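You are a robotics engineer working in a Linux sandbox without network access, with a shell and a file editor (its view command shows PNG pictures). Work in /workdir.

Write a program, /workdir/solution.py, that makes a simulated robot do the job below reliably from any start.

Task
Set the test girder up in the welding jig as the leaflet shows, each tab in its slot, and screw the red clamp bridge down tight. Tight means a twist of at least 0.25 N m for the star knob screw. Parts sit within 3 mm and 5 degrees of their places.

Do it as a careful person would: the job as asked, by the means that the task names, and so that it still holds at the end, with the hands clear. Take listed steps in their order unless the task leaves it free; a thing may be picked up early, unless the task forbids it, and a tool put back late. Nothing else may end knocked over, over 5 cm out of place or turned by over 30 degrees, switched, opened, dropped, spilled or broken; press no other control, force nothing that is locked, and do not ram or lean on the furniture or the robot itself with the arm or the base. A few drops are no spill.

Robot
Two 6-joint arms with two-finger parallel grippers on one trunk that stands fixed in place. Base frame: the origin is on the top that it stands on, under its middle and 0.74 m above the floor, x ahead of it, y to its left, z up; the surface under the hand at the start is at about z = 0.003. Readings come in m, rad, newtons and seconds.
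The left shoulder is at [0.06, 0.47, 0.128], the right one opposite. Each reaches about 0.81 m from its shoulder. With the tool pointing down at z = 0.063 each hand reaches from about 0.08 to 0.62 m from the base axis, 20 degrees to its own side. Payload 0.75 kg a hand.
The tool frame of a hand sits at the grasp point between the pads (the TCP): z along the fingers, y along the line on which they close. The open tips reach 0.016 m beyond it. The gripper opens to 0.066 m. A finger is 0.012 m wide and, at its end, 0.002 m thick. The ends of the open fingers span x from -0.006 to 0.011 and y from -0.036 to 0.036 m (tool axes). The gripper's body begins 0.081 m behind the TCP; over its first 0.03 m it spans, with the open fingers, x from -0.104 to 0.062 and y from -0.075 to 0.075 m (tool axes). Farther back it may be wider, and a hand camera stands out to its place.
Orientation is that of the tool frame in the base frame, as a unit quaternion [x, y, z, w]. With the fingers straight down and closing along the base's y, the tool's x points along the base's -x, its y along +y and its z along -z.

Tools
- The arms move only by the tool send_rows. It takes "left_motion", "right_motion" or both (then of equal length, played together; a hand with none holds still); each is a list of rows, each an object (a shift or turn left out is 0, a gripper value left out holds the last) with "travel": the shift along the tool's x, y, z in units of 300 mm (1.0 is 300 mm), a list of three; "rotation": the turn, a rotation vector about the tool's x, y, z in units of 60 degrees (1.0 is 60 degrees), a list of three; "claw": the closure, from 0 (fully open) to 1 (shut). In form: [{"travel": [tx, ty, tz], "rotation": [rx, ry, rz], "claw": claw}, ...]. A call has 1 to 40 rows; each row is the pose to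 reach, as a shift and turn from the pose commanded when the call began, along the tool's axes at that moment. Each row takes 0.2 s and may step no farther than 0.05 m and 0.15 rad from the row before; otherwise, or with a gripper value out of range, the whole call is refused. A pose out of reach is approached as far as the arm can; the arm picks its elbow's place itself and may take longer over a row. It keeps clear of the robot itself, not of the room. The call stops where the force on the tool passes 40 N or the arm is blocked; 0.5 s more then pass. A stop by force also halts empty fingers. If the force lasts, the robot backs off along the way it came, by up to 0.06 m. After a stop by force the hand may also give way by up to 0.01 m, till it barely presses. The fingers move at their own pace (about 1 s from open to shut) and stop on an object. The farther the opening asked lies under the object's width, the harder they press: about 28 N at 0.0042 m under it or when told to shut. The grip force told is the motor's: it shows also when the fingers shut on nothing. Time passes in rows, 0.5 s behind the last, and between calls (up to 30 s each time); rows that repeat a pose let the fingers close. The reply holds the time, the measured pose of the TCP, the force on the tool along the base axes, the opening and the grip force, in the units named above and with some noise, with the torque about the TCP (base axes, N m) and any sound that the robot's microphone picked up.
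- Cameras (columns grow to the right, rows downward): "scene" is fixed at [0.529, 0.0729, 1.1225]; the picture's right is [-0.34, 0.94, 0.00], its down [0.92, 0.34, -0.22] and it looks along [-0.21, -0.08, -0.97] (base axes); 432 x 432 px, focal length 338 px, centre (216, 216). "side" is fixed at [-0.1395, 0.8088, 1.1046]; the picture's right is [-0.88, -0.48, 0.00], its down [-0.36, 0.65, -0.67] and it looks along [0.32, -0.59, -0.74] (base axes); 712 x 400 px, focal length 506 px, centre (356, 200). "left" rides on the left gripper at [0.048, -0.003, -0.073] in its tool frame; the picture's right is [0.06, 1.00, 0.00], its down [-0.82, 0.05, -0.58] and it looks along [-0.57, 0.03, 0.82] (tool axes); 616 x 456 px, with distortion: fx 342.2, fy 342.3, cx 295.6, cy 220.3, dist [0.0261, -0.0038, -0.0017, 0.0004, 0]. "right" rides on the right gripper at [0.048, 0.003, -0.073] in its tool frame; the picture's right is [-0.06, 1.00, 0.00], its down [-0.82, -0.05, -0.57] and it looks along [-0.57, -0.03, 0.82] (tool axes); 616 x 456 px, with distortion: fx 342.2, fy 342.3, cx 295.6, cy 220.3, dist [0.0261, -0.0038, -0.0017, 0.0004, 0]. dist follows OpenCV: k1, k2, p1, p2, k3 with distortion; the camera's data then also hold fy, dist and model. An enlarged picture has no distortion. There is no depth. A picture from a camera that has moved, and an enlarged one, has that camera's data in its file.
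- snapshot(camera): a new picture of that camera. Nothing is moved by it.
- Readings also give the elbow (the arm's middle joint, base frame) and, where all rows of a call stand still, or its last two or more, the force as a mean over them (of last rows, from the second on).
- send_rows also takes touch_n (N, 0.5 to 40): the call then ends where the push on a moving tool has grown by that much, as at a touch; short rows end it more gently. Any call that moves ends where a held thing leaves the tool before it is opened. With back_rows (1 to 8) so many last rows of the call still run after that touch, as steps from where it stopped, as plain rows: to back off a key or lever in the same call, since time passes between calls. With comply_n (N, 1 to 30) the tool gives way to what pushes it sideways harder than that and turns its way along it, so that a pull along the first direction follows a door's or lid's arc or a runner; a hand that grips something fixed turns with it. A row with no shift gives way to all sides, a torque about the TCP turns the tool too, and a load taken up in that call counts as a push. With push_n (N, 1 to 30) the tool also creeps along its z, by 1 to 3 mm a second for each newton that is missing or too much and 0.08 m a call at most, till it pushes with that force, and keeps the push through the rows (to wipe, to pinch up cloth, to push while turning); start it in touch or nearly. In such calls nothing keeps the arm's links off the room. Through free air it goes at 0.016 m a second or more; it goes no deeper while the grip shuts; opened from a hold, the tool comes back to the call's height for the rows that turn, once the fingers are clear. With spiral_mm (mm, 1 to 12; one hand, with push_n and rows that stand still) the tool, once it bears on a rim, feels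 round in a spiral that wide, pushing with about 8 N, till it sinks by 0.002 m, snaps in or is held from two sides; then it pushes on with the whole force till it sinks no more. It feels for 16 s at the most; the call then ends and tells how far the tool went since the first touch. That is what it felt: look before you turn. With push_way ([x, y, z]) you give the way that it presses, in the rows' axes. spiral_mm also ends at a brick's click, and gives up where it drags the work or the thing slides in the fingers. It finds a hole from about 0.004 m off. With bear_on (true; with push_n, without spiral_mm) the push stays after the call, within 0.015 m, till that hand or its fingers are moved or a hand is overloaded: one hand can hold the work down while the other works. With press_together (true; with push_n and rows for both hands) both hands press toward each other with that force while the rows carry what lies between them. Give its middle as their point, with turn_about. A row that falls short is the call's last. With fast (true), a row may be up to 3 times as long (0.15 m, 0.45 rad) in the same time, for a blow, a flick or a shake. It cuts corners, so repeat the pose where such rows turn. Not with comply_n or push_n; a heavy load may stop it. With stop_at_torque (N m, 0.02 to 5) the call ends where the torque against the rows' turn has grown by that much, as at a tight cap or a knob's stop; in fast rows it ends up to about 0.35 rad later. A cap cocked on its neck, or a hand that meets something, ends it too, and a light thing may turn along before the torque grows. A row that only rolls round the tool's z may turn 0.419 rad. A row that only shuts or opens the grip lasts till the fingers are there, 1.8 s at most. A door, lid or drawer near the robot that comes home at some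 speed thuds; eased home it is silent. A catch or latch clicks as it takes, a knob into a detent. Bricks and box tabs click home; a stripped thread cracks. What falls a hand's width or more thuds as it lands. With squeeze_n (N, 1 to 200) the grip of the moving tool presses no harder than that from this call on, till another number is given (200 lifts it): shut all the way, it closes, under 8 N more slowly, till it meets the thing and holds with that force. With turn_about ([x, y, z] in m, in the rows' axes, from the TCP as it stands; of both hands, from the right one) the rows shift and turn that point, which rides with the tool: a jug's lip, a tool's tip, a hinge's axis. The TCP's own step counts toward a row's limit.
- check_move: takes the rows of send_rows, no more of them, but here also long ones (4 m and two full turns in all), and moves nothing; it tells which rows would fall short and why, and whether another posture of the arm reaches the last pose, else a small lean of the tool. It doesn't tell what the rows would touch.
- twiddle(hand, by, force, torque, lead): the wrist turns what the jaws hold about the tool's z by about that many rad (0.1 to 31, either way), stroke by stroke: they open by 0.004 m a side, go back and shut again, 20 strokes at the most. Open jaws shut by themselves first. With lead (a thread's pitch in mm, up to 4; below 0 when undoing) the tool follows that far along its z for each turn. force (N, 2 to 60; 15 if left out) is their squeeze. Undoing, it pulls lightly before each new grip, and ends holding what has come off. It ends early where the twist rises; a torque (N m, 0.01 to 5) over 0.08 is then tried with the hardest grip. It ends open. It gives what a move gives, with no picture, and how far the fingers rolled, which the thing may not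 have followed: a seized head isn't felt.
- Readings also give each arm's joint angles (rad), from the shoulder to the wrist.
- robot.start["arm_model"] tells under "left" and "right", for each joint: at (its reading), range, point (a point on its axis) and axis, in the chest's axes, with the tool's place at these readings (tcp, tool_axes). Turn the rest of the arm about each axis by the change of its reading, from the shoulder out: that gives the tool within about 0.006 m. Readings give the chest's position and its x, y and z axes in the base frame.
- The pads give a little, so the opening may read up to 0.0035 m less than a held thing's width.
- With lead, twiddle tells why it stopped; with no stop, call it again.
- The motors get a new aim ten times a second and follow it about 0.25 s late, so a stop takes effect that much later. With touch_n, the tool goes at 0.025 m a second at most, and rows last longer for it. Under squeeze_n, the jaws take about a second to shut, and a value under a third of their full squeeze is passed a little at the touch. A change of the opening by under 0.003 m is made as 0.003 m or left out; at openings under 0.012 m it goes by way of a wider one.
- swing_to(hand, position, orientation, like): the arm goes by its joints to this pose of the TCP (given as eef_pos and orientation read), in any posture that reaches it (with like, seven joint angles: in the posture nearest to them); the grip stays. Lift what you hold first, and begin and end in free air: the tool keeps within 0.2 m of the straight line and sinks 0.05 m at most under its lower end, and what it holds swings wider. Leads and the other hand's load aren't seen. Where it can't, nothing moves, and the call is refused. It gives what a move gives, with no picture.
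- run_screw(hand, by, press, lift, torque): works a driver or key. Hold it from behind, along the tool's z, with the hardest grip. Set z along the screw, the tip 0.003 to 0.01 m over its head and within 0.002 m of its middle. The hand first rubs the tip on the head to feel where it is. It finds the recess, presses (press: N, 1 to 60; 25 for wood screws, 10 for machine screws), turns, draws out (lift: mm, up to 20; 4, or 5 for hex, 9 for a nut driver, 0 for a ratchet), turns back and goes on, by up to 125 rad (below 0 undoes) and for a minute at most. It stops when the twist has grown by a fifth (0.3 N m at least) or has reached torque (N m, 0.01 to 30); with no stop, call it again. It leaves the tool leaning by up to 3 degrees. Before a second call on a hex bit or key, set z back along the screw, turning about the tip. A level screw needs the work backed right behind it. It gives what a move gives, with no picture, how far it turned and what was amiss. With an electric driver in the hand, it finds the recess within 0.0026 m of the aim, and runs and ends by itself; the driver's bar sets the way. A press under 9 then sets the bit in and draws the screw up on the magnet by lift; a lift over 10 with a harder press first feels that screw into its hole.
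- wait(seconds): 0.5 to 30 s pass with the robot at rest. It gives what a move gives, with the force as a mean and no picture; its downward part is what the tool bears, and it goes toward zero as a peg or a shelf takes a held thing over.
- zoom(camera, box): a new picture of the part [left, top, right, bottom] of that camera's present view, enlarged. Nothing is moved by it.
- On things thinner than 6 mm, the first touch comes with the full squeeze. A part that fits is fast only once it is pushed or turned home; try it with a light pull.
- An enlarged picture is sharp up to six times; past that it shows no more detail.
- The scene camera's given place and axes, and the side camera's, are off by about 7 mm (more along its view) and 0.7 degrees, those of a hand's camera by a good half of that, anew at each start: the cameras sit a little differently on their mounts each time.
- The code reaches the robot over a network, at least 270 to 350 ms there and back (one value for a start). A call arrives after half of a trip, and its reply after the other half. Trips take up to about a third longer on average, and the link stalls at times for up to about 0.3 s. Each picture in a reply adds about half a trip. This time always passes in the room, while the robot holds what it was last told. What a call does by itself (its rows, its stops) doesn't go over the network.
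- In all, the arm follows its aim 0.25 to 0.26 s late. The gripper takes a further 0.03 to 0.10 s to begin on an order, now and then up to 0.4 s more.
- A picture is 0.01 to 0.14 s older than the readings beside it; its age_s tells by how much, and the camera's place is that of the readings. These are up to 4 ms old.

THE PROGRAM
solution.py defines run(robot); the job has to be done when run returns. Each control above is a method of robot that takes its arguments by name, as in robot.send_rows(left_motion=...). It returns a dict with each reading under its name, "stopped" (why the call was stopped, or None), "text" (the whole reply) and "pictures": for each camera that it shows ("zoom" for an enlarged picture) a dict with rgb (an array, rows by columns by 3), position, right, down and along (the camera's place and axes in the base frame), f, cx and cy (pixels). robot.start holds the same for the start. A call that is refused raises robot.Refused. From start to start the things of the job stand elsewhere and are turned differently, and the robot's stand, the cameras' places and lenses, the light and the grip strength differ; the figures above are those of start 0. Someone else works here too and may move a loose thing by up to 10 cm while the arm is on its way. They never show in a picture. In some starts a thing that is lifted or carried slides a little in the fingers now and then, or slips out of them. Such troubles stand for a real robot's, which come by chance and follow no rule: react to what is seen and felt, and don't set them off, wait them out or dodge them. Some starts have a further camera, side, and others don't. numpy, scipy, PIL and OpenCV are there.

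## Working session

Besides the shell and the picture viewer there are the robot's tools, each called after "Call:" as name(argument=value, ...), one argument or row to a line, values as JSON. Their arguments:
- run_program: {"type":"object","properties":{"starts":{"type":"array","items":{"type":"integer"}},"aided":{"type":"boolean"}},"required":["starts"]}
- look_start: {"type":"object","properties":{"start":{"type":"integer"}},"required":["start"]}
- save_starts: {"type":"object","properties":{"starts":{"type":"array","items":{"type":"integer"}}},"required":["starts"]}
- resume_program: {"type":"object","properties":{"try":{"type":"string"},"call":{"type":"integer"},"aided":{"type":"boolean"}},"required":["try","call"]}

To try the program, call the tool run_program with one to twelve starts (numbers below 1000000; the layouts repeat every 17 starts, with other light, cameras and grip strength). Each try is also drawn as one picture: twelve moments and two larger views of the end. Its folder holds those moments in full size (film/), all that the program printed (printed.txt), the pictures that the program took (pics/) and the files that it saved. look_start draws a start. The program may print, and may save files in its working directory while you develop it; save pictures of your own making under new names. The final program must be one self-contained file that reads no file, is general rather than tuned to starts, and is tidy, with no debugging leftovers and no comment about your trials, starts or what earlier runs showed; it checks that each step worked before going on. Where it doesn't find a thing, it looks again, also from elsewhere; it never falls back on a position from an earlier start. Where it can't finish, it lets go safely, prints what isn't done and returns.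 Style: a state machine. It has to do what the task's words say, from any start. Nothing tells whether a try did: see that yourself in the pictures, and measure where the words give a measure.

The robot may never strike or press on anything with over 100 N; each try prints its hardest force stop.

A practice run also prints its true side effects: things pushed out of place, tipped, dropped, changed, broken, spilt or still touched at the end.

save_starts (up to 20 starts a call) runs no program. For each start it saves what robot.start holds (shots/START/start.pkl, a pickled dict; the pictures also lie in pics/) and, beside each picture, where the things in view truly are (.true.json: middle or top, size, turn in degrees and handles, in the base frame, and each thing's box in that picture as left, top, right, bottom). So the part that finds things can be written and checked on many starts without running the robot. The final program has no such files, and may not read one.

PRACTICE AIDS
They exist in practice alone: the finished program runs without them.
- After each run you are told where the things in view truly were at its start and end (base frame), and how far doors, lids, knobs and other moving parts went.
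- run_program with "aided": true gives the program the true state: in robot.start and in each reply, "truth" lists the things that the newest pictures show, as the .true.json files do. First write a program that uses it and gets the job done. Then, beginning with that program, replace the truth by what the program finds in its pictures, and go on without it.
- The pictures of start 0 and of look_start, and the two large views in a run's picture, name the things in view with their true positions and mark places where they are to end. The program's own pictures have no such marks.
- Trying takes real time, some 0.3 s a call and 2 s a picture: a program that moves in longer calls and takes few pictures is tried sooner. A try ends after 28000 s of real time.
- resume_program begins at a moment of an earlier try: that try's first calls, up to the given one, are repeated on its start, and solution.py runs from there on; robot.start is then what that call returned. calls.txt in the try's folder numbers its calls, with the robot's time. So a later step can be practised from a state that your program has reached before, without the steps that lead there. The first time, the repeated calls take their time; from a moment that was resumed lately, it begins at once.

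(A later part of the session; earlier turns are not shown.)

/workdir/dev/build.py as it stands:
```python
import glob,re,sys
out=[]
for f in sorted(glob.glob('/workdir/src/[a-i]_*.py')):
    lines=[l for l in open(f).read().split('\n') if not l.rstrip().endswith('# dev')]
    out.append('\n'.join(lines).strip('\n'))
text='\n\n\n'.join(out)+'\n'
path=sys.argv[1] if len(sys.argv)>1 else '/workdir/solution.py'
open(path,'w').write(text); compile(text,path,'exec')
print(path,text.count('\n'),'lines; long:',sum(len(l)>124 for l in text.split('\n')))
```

View /tmp/s.png

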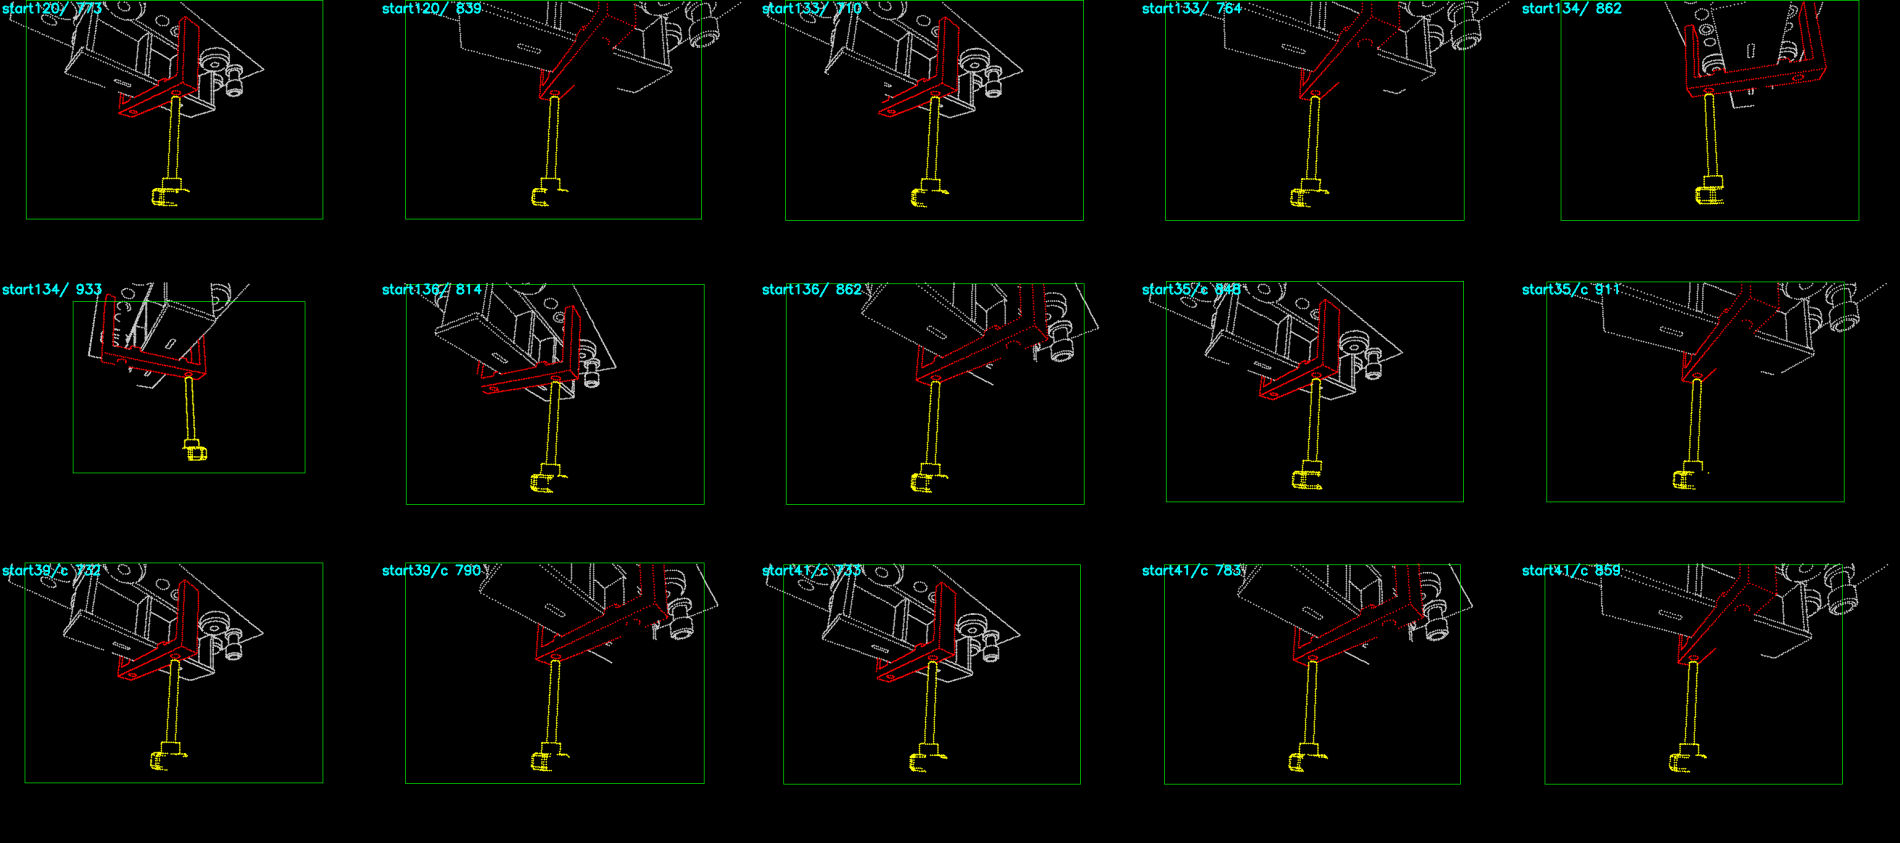

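```bash
cd /workdir; diff src_v14/e_arm.py src/e_arm.py; diff src_v14/g_plan.py src/g_plan.py; diff src_v14/a_geom.py src/a_geom.py; diff src_v14/c_models.py src/c_models.py; diff src_v14/f_world.py src/f_world.py; diff src_v14/d_vision.py src/d_vision.py; diff src_v14/b_shape.py src/b_shape.py
```

```text
41c41
<         self.sightings = []
---
>         self.sightings, self.wanted_leeway = [], 5 * MM
175,182c175,183
<     def guarded(self, q, width):
<         """Whether the robot, going by its readings, would find the hand too near to the arm's foot."""
<         tool = self.chain.forward(q)
<         if norm(tool[:3, 3] - self.footing) > 0.3:
<             return False
<         hand = self.fingers(tool, width) + [Body(PALM, tool)]
<         points = np.vstack([apply(body.pose, body.shape.cloud) for body in hand])
<         return (np.linalg.norm((points - self.footing)[points[:, 2] < GUARD_HEIGHT, :2], axis=1) < GUARD_RADIUS).any()
---
>     def leeway(self, tool, width):
>         """How much nearer to the arm's foot the robot would let the fingers; it goes by the command for the pose."""
>         near = norm(tool[:3, 3] - self.footing) < 0.3
>         q, before = (self.solve(tool @ pose(-Z * back), -1) if near else None for back in (0, 10 * MM))
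>         if q is None or before is None:
>             return math.inf
>         told = self.chain.forward(q + self.leads(q)[(q > before).astype(int), range(6)])
>         points = np.vstack([apply(finger.pose, finger.shape.cloud) for finger in self.fingers(told, width)])
>         return np.linalg.norm(np.maximum(np.abs(points - self.footing) - GUARD_BOX, 0), axis=1).min() - GUARD_DISTANCE
216a218
>             self.wanted_leeway += 3 * MM * ("robot's body" in reply["text"])
124a125
>         leeway = arm.leeway(tool, width)
127c128,129
<             self.back = not arm.guarded(self.q, self.opening) and self.way_out(body, obstacles, slack, play / 3)
---
>             lack = max(0.0, arm.wanted_leeway - leeway + (self.opening - width) / 2)
>             self.back = (play < 3 * MM or not lack) and self.way_out(body, obstacles, slack, play / 3)
138c140
<                 return (9 * MM / play - 1) * 0.6
---
>                 return (9 * MM / play - 1) * 0.6 + (lack / (2.5 * MM)) ** 2
143c145
<         if q is None or np.abs(q - self.q).max() > 1 or self.arm.guarded(q, self.grip.width):
---
>         if q is None or np.abs(q - self.q).max() > 1 or self.arm.leeway(tool, self.grip.width) < 0:
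214,215c216,217
<     It has no stance to `place` the part as long as that has yet to be handed over. For a screw that is through
<     the bridge, `entry` has the joint readings with which it came through.
---
>     It has no stance to `place` the part as long as that has yet to be handed over. `postures` are those that the
>     arm takes at the seat. For a screw that is through the bridge, `entry` is the one in which it came through.
220c222
<         self.entry = None
---
>         self.postures = self.entry = None
50c50
<     return pose(-t[:3, :3].T @ t[:3, 3], t[:3, :3].T)
---
>     return np.linalg.inv(t)
120,121c120,121
< # The robot lets no hand into this cylinder round an arm's foot.
< GUARD_RADIUS, GUARD_HEIGHT = 118 * MM, 90 * MM
---
> # The robot keeps the fingers at a distance from a box in each arm's foot; these are its half sizes.
> GUARD_BOX, GUARD_DISTANCE = np.array([82, 38, 63]) * MM, 28 * MM
227c227
<         kind.hold((0, y, 0.7), X, -Z, 56, (0, 10, 20, 30, 35, 40, 45, 50), cost)
---
>         kind.hold((0, y, 0.7), X, -Z, 56, (0, 10, 20, 30, 35, 40, 45, 50, 55, 60), cost)
69c69,72
<     """A shift from a seat at which a part is lined up to within `play`; a seated part may `guide` it."""
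---
>     """A shift from a seat at which a part is lined up to within `play`; a seated part may `guide` it.
> 
>     From a gate that lies `aside` the part goes on to the next one, from any other straight down.
>     """
72a76
>         self.aside = norm(shift[:2]) > 2
```

```bash
cd /workdir; cat src/e_arm.py
```

```text
from d_vision import *  # dev

# ---------------------------------------------------------------- one arm

OPEN = 66 * MM
STAGE = 6.5 * MM
PINCH = np.array([4, 0, 12]) * MM
WAIST_INWARD, WAIST_OUTWARD = 1.345, 1.13
# Standard deviations of what is unknown: joint offsets, sag, the base's shift and tilt, the camera's mount.
FAULTS = np.r_[np.array([3, 3, 3, 3, 3, 6, 0.2, 0.2, 0.4, 0.4]) * DEG, np.array([20, 20, 4]) * MM, 0.6 * DEG,
               0.6 * DEG, np.full(3, 1 * MM), np.full(3, 0.3 * DEG)]
# How far the command leads a joint that comes to rest going down, and going up; what each N m on the shoulder adds.
FRICTION = np.array([(-2.3, -12, -12, -2, -5.5, -2), (2.5, 10, 2, 3, 2, 2.3)]) * 1e-3
DROOP = np.array([(0, -4.6, 0, 0, 0, 0), (0, -2.3, 0, 0, 0, 0)]) * 1e-3


def fit_fingers(looks, eye, size):
    """The mean support for the fingers in some views, and the camera's pose in the tool's frame from a guess at it."""
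    cov, supports = spread((3, 3, 7), 0.3, eye[:3, :3]) * size ** 2, []
    for view, fingers in looks:
        view.pose, view.blind = eye, []
        fit = align([view], fingers, [], view.eye, cov)
        eye, cov = fit.unmoved(eye), fit.cov + spread(0.2, 0.03)
        supports.append(fit.support)
    return np.mean(supports), eye


class Arm:
    """Moves one arm, and learns where its camera and fingers truly are for given joint readings."""

    def __init__(self, robot, hand):
        self.robot, self.hand = robot, hand
        self.chain = Chain(robot.start["arm_model"][hand], np.array(robot.start["chest position"]))
        self.side = np.sign(self.chain.shoulder[1])
        self.footing = self.chain.shoulder * (1, 1, 0)
        self.foot = Body(ARM_BASE, pose(self.footing))
        self.limits = self.chain.range.copy()
        self.limits[0] = sorted((-self.side * WAIST_INWARD, self.side * WAIST_OUTWARD))
        self.limits[4, 0] = 0.12
        self.limits[2, 0] = self.chain.crook + 0.15
        self.sightings, self.wanted_leeway = [], 5 * MM
        self.load = self.hold = self.first_hold = self.bearings = None
        self.read(robot.start)
        self.command, self.friction, self.heading, self.unsure = self.q, FRICTION.copy(), np.ones(6, int), 0.0
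        self.lens = View(robot.start["pictures"][hand])
        self.mount = inv(read_pose(robot.start, hand)) @ self.lens.given
        self.eye = self.mount
        self.believe(np.zeros(len(FAULTS)), np.diag(FAULTS ** 2))
        outward = rot(Z * self.side * 62 * DEG)
        self.rest = self.chain.inverse(pose(self.foot.place + outward @ (0.3, 0, 0.25), outward @ rot(Y * math.pi)))

    def read(self, reply):
        self.reading = list(reply[self.hand + "_joint angles"])
        q = self.chain.inverse(read_pose(reply, self.hand), self.chain.joints(self.reading))
        self.q = self.chain.joints(self.reading) if q is None else q
        self.width = reply[self.hand + "_gripper_width"]
        self.twist = -read_pose(reply, self.hand)[:3, 2] @ reply[self.hand + "_torque"]
        if self.load:
            self.load.pose = self.tool() @ self.hold

    # -- the learnt model

    def believe(self, faults, cov):
        self.faults, self.cov, self.bearings = faults, cov, None
        self.base = nudged(np.eye(4), np.r_[faults[10:15], 0], self.chain.shoulder)
        self.bracket = nudged(self.eye, faults[15:])
        self.foot.pose = pose(self.footing + faults[10:13] * (1, 1, 0))

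    def weights(self, q):
        """The rough torque of gravity on the four middle joints."""
        upper, fore = self.chain.upper * math.sin(q[1] + self.chain.crook), self.chain.fore * math.sin(q[1] + q[2])
        c, s, roll, pitch = math.cos(q[1] + q[2]), math.sin(q[1] + q[2]), q[3], q[4]
        hand = 0.81 * (c * math.cos(roll) * math.sin(pitch) + s * math.cos(pitch))
        return np.array([20 * upper + 12.5 * fore + hand, 12.5 * fore + hand,
                         -0.81 * s * math.sin(roll) * math.sin(pitch),
                         0.81 * (c * math.sin(pitch) + s * math.cos(roll) * math.cos(pitch))])

    def offsets(self, q):
        return self.faults[:6] + np.r_[0, self.faults[6:10] * self.weights(q), 0]

    def camera(self, q):
        return self.base @ self.chain.forward(q + self.offsets(q)) @ self.bracket

    def tool(self, q=None):
        return self.camera(self.q if q is None else q) @ inv(self.eye)

    def slopes(self, q):
        """How the camera's pose changes with each of the faults."""
        flange, points, axes = self.chain.frames(q + self.offsets(q))
        flange, points, axes = self.base @ flange, apply(self.base, points), axes @ self.base[:3, :3].T
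        eye = apply(flange, self.bracket[:3, 3])
        joints = np.vstack([np.cross(axes, eye - points).T, axes.T])
        tilts = np.vstack([np.cross([X, Y], eye - self.chain.shoulder).T, np.eye(3)[:, :2]])
        return np.hstack([joints, joints[:, 1:5] * self.weights(q), np.eye(6)[:, :3], tilts,
                          np.kron(np.eye(2), flange[:3, :3])])

    def doubt(self, q):
        """The covariance of the camera's pose."""
        slopes = self.slopes(q)
        return slopes @ self.cov @ slopes.T + (spread(1.5, 0.4) if self.load else spread(0.6, 0.15))

    def trim(self, view):
        """Make the model agree, hereabouts, with a view whose pose has been found from a fixture."""
        self.base = view.pose @ inv(self.camera(view.q)) @ self.base
        view.blind[:2] = self.fingers(self.tool(view.q), self.width)
        if self.load:
            self.load.pose = self.tool(view.q) @ self.hold

    def untrim(self):
        self.believe(self.faults, self.cov)

    def learn(self, view, cov):
        """Take in a view whose pose has been found from a fixture."""
        self.untrim()
        self.sightings.append((view.q, view.pose, np.linalg.inv(cov + spread(0.25, 0.06))))
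        for _ in range(3 if len(self.sightings) < 6 else 1):
            firmness, pull = np.diag(FAULTS ** -2), -self.faults / FAULTS ** 2
            for q, seen, weight in self.sightings:
                slopes, miss = self.slopes(q), gap(self.camera(q), seen)
                weight = weight / max(1.0, miss @ weight @ miss / 40) if len(self.sightings) > 5 else weight
                firmness = firmness + slopes.T @ weight @ slopes
                pull = pull + slopes.T @ weight @ miss
            cov = np.linalg.inv(firmness)
            self.believe(self.faults + cov @ pull, cov)

    def learn_fingers(self):
        """Find from their outline where the fingers lie before the camera; returns whether that worked."""
        looks = []
        for width in (12 * MM, 36 * MM, OPEN):
            self.spread_fingers(width)
            looks.append((self.look(), self.fingers(np.eye(4), self.width)))
        support, eye = max((fit_fingers(looks[first:] + looks[:first], self.mount, size)
                            for first in range(3) for size in (1, 2)), key=lambda entry: entry[0])
        if support > 0.72:
            self.eye = eye
            self.untrim()
        return support > 0.72

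    def solve(self, tool, margin=0.06, exact=True):
        """The joint readings that bring the true tool to a pose, or None."""
        q = self.chain.inverse(inv(self.base) @ tool @ self.eye @ inv(self.bracket))
        if q is None:
            return None
        q = q - (self.offsets(q - self.faults[:6]) if exact else self.faults[:6])
        q[5] = wrap(q[5])
        return q if self.margin(q) >= margin else None

    def margin(self, q):
        return float(min((q - self.limits[:, 0]).min(), (self.limits[:, 1] - q).min()))

    def joints_for(self, tool):
        q = self.solve(tool, 0.0)
        if q is None:
            raise Trouble(f"a pose is out of the {self.hand} arm's reach")
        return q

    # -- its bodies

    @staticmethod
    def fingers(tool, width):
        return [Body(shape, tool @ pose(Y * side * width / 2)) for side, shape in FINGERS.items()]

    def links(self, q):
        """The tool's pose, and the palm, the forearm and the upper arm."""
        flange, points, axes = self.chain.frames(q + self.offsets(q))
        tool = self.base @ flange @ self.bracket @ inv(self.eye)
        limbs = [Body(shape, self.base @ pose(points[i], axes_from(axes[1], points[i + 1] - points[i])))
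                 for shape, i in ((FOREARM, 2), (UPPER_ARM, 1))]
        return tool, [Body(PALM, tool)] + limbs

    def bodies(self, q=None, width=None):
        tool, links = self.links(self.q if q is None else q)
        return self.fingers(tool, self.width if width is None else width) + links

    def leeway(self, tool, width):
        """How much nearer to the arm's foot the robot would let the fingers; it goes by the command for the pose."""
        near = norm(tool[:3, 3] - self.footing) < 0.3
        q, before = (self.solve(tool @ pose(-Z * back), -1) if near else None for back in (0, 10 * MM))
        if q is None or before is None:
            return math.inf
        told = self.chain.forward(q + self.leads(q)[(q > before).astype(int), range(6)])
        points = np.vstack([apply(finger.pose, finger.shape.cloud) for finger in self.fingers(told, width)])
        return np.linalg.norm(np.maximum(np.abs(points - self.footing) - GUARD_BOX, 0), axis=1).min() - GUARD_DISTANCE

    # -- its camera

    def look(self, target=None, size=0.1):
        """A view of the hand's camera; with a target, enlarged to about that size round it."""
        self.lens.pose = self.camera(self.q)
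        frame = np.array([self.lens.width, self.lens.height])
        share = 1 if target is None else max(0.2, size * self.lens.focal[1] / norm(target - self.lens.eye) / frame[1])
        if share > 0.85:
            picture = self.robot.snapshot(camera=self.hand)["pictures"][self.hand]
        else:
            corner = np.clip(self.lens.project(target) - frame * share / 2, 0, frame * (1 - share))
            box = [int(v) for v in np.r_[corner, corner + frame * share]]
            picture = self.robot.zoom(camera=self.hand, box=box)["pictures"]["zoom"]
        view = View(picture)
        q = self.chain.inverse(view.given @ inv(self.mount), self.q)
        view.q = self.q if q is None else q
        view.pose, view.cov = self.camera(view.q), self.doubt(view.q)
        view.blind = self.fingers(view.pose @ inv(self.eye), self.width)
        return view

    # -- its moves

    def send(self, commands, claw=None, **options):
        """Play rows that lead through commanded joint angles; returns why they were cut short, if they were."""
        reply = None
        for first in range(0, len(commands), 40):
            back = inv(self.chain.forward(self.command))
            steps = [back @ self.chain.forward(q) for q in commands[first:first + 40]]
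            rows = [{"travel": (step[:3, 3] / 0.3).tolist(), "rotation": (rotvec(step[:3, :3]) / (60 * DEG)).tolist(),
                     **({} if claw is None else {"claw": claw})} for step in steps]
            reply = self.robot.send_rows(**{self.hand + "_motion": rows}, **options)
            self.command = commands[first + len(rows) - 1]
            self.read(reply)
            self.wanted_leeway += 3 * MM * ("robot's body" in reply["text"])
            cut = reply["stopped"] or ("out of reach" in reply["text"] and "out of reach")
            if cut or "push_n" in options:
                self.sync()
                return cut or None
        return None

    def leads(self, q):
        """How far the command has to lead each joint, going down and going up."""
        return self.friction + DROOP * self.weights(q)[0]

    def aim(self, q):
        return q + self.leads(q)[self.heading, range(6)]

    def sync(self):
        """Give the robot a whole command for where the arm is; rows only tell it changes."""
        self.command = self.q + self.leads(self.q).mean(0)
        at = self.chain.forward(self.command)
        with contextlib.suppress(self.robot.Refused):
            self.read(self.robot.swing_to(hand=self.hand, position=at[:3, 3].tolist(), like=self.reading,
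                                          orientation=Rotation.from_matrix(at[:3, :3]).as_quat().tolist()))

    def relax(self):
        """Stop pressing on whatever the tool touches."""
        self.send([self.q + self.leads(self.q).mean(0)] * 2)

    def play(self, commands):
        cut = self.send(commands + commands[-1:])
        if cut:
            raise Trouble(f"the {self.hand} arm stopped: {cut}")

    def follow(self, waypoints, stride=0.04, last_stride=None):
        """Go through joint waypoints, with each command ahead of its joint by that joint's friction."""
        before, commands = self.heading.copy(), [self.command]
        here, turned, last = self.q, self.q, np.zeros(6)
        for q in waypoints:
            heading = np.where(np.abs(q - here) > 7e-4, q > here, self.heading).astype(int)
            turned = np.where(heading != self.heading, here, turned)
            self.heading = heading
            if last.any() and unit(last) @ unit(q - here) < 0.8:
                commands.append(commands[-1])
            for share in (0.15, 1):
                commands += self.between(commands[-1], self.aim(here + (q - here) * share),
                                         last_stride if last_stride and q is waypoints[-1] else stride)
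            self.unsure += 1.5 * norm(q - here)
            here, last = q, q - here
        self.play(commands[1:])
        self.learn_friction(before, (self.q - turned) * (2 * self.heading - 1) > 1e-3)

    def learn_friction(self, before, moved):
        ahead, behind = (self.heading, range(6)), (1 - self.heading, range(6))
        self.unsure /= self.unsure + 1
        surprise = self.command - self.aim(self.q)
        surprise *= np.maximum(self.unsure, 1 - 5e-3 / np.maximum(np.abs(surprise), 1e-6)) * np.where(moved, 1, 0.7)
        self.friction[ahead] += surprise
        self.friction[behind] += surprise * np.where(self.heading == before, 0.7, 0.3)
        self.friction += (FRICTION - self.friction) * 0.08
        band = np.maximum(self.friction[1] - self.friction[0], 0.5 * np.ptp(FRICTION, axis=0))
        self.friction[behind] = self.friction[ahead] + band * (1 - 2 * self.heading)

    def between(self, a, b, stride):
        count = 1
        while True:
            steps = [a + (b - a) * k / count for k in range(count + 1)]
            poses = [self.chain.forward(q) for q in steps]
            worst = max(max(norm(g[:3]) / stride, norm(g[3:]) / 0.13) for g in map(gap, poses, poses[1:]))
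            if worst <= 1:
                return steps[1:]
            count = max(count + 1, int(count * worst))

    def line(self, *tools):
        """Joint waypoints along straight lines from where the tool is through the given poses."""
        out, here = [], self.tool()
        for tool in tools:
            step = gap(here, tool)
            count = int(max(norm(step[:3]) / 0.03, norm(step[3:]) / 0.15)) + 1
            out += [self.joints_for(blend(here, tool, k / count)) for k in range(1, count + 1)]
            here = tool
        if np.abs(np.diff([self.q] + out, axis=0)).max() > 1.2:
            raise Trouble(f"the {self.hand} wrist would have to turn over")
        return out

    def miss(self, tool, way, points):
        """How far points that ride with the tool are from where that pose would have them: across a way, and along."""
        miss = apply(self.tool(), points) - apply(tool, points)
        return np.linalg.norm(np.cross(miss, way), axis=1).max(), float((miss @ way).mean())

    def reach(self, tool, within, stride=0.012):
        """Go straight to a pose, and on toward it while the tool stays short."""
        for _ in range(3):
            self.follow(self.line(tool), stride)
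            if norm(self.tool()[:3, 3] - tool[:3, 3]) < within:
                break

    def poise(self, tool, way, points, within, back=10 * MM):
        """Come to a pose exactly: slowly, and with every joint last moving as it will on the way ahead."""
        q = self.joints_for(tool)
        behind = shifted(tool, -way * back)
        lean = self.joints_for(behind) - q
        lean = np.sign(lean + 1e-4) * np.maximum(np.abs(lean), np.array([3, 7, 5, 3, 4, 3]) * 1e-3)
        for _ in range(3):
            self.follow(self.line(behind)[:-1] + [q + lean, q + 0.75 * lean, q], 0.008, max(1.1 * MM, within))
            across, along = self.miss(tool, way, points)
            if across < within and abs(along) < 2.5 * MM:
                break

    def advance(self, tool, way, beyond, firmness=1.0):
        """Go on to a pose and a little beyond, in stages so short that a blocked tool presses only lightly.

        Returns how far the tool stays short of the pose.
        """
        short = (tool[:3, 3] - self.tool()[:3, 3]) @ way
        while True:
            q = self.joints_for(shifted(tool, -way * max(short - firmness * STAGE, -beyond)))
            self.play(self.between(self.command, self.aim(q), 1.6 * MM))
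            before, short = short, (tool[:3, 3] - self.tool()[:3, 3]) @ way
            if before - firmness * STAGE <= -beyond or before - short < 0.25 * STAGE or short < 0.5 * MM - beyond:
                return short

    def spread_fingers(self, width):
        self.send([self.command], claw=float(np.clip(1 - width / OPEN, 0, 1)))

    def take(self, part, hold):
        """Note that the fingers hold a part, whose pose in the tool's frame is `hold`; or none."""
        self.load, self.hold, self.first_hold, self.bearings = part, hold, hold, None
        self.unsure += 3

    def press(self, force, **options):
        """Push what is held straight down."""
        return self.send([self.command] * 3, push_n=force, push_way=(-self.tool()[2, :3]).tolist(), **options)

    def roll(self, to, pace=0.4, **options):
        """Turn the last joint alone to an angle; returns why that was cut short, if it was."""
        start = self.command
        count = int(abs(to - start[5]) / pace) + 1
        commands = [np.r_[start[:5], roll] for roll in [*np.linspace(start[5], to, count + 1)[1:], to]]
        batch = min(40, int(3 / pace))
        for first in range(0, count + 1, batch):
            cut = self.send(commands[first:first + batch], **options)
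            if cut:
                return cut
        return None

    def slides(self, odds):
        """Guesses at the held part's pose: as it was, slid and turned between the pads, pushed up, or as first taken.

        The pads keep it square to them, so what it seems to be askew is halved each time.
        """
        tool, part = self.tool(), self.load
        pinch, first = apply(tool, PINCH), part.kind.twin_near(part.pose @ inv(self.hold) @ self.first_hold, part.pose)
        slid = gap(pose(pinch), part.pose @ inv(first) @ pose(pinch)).reshape(2, 3) @ tool[:3, :3]
        at = nudged(first, (slid * [(1, 0.5, 1), (0.5, 1, 0.5)] @ tool[:3, :3].T).ravel(), pinch)

        def play(scale):
            slide = spread((3 * scale, 0.3, 3 * scale), np.array([0.3, 5, 0.3]) * scale + (0.6, 0, 0.6), tool[:3, :3])
            return part.spinless(repivot(slide, pinch, part.spot)) + part.loose(0.3, 0.3)

        guesses = [(at, play(0.25), 0), (at, play(1.2), odds), (shifted(at, Z * 7 * MM), play(1.2), odds + 2),
                   (at, play(3), odds + 5)]
        return guesses + [(first, play(0.4), 2)] * (norm(gap(first, at) * (1, 1, 1, 0.04, 0.04, 0.04)) > 2.5 * MM)

    def swings(self):
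        """Guesses at the held part's pose if it has swung far round between the pads."""
        tool, (at, cov, _) = self.tool(), self.slides(0)[3]
        return [(nudged(at, np.r_[0, 0, 0, tool[:3, 1] * turn * DEG], apply(tool, PINCH)), cov, 0)
                for turn in (-30, 30, -60, 60, -90, 90)]
```

```bash
cd /workdir; cp -r src src_v15; python dev/build.py; cp solution.py built_044.py; python dev/unused.py solution.py; grep -nE "open\(|pickle|/workdir|truth|# dev" solution.py; wc -l solution.py; awk 'length>120' solution.py | wc -l; python -c "import solution"
```

```text
/workdir/solution.py 3392 lines; long: 0
dups []
3392 solution.py
0
```

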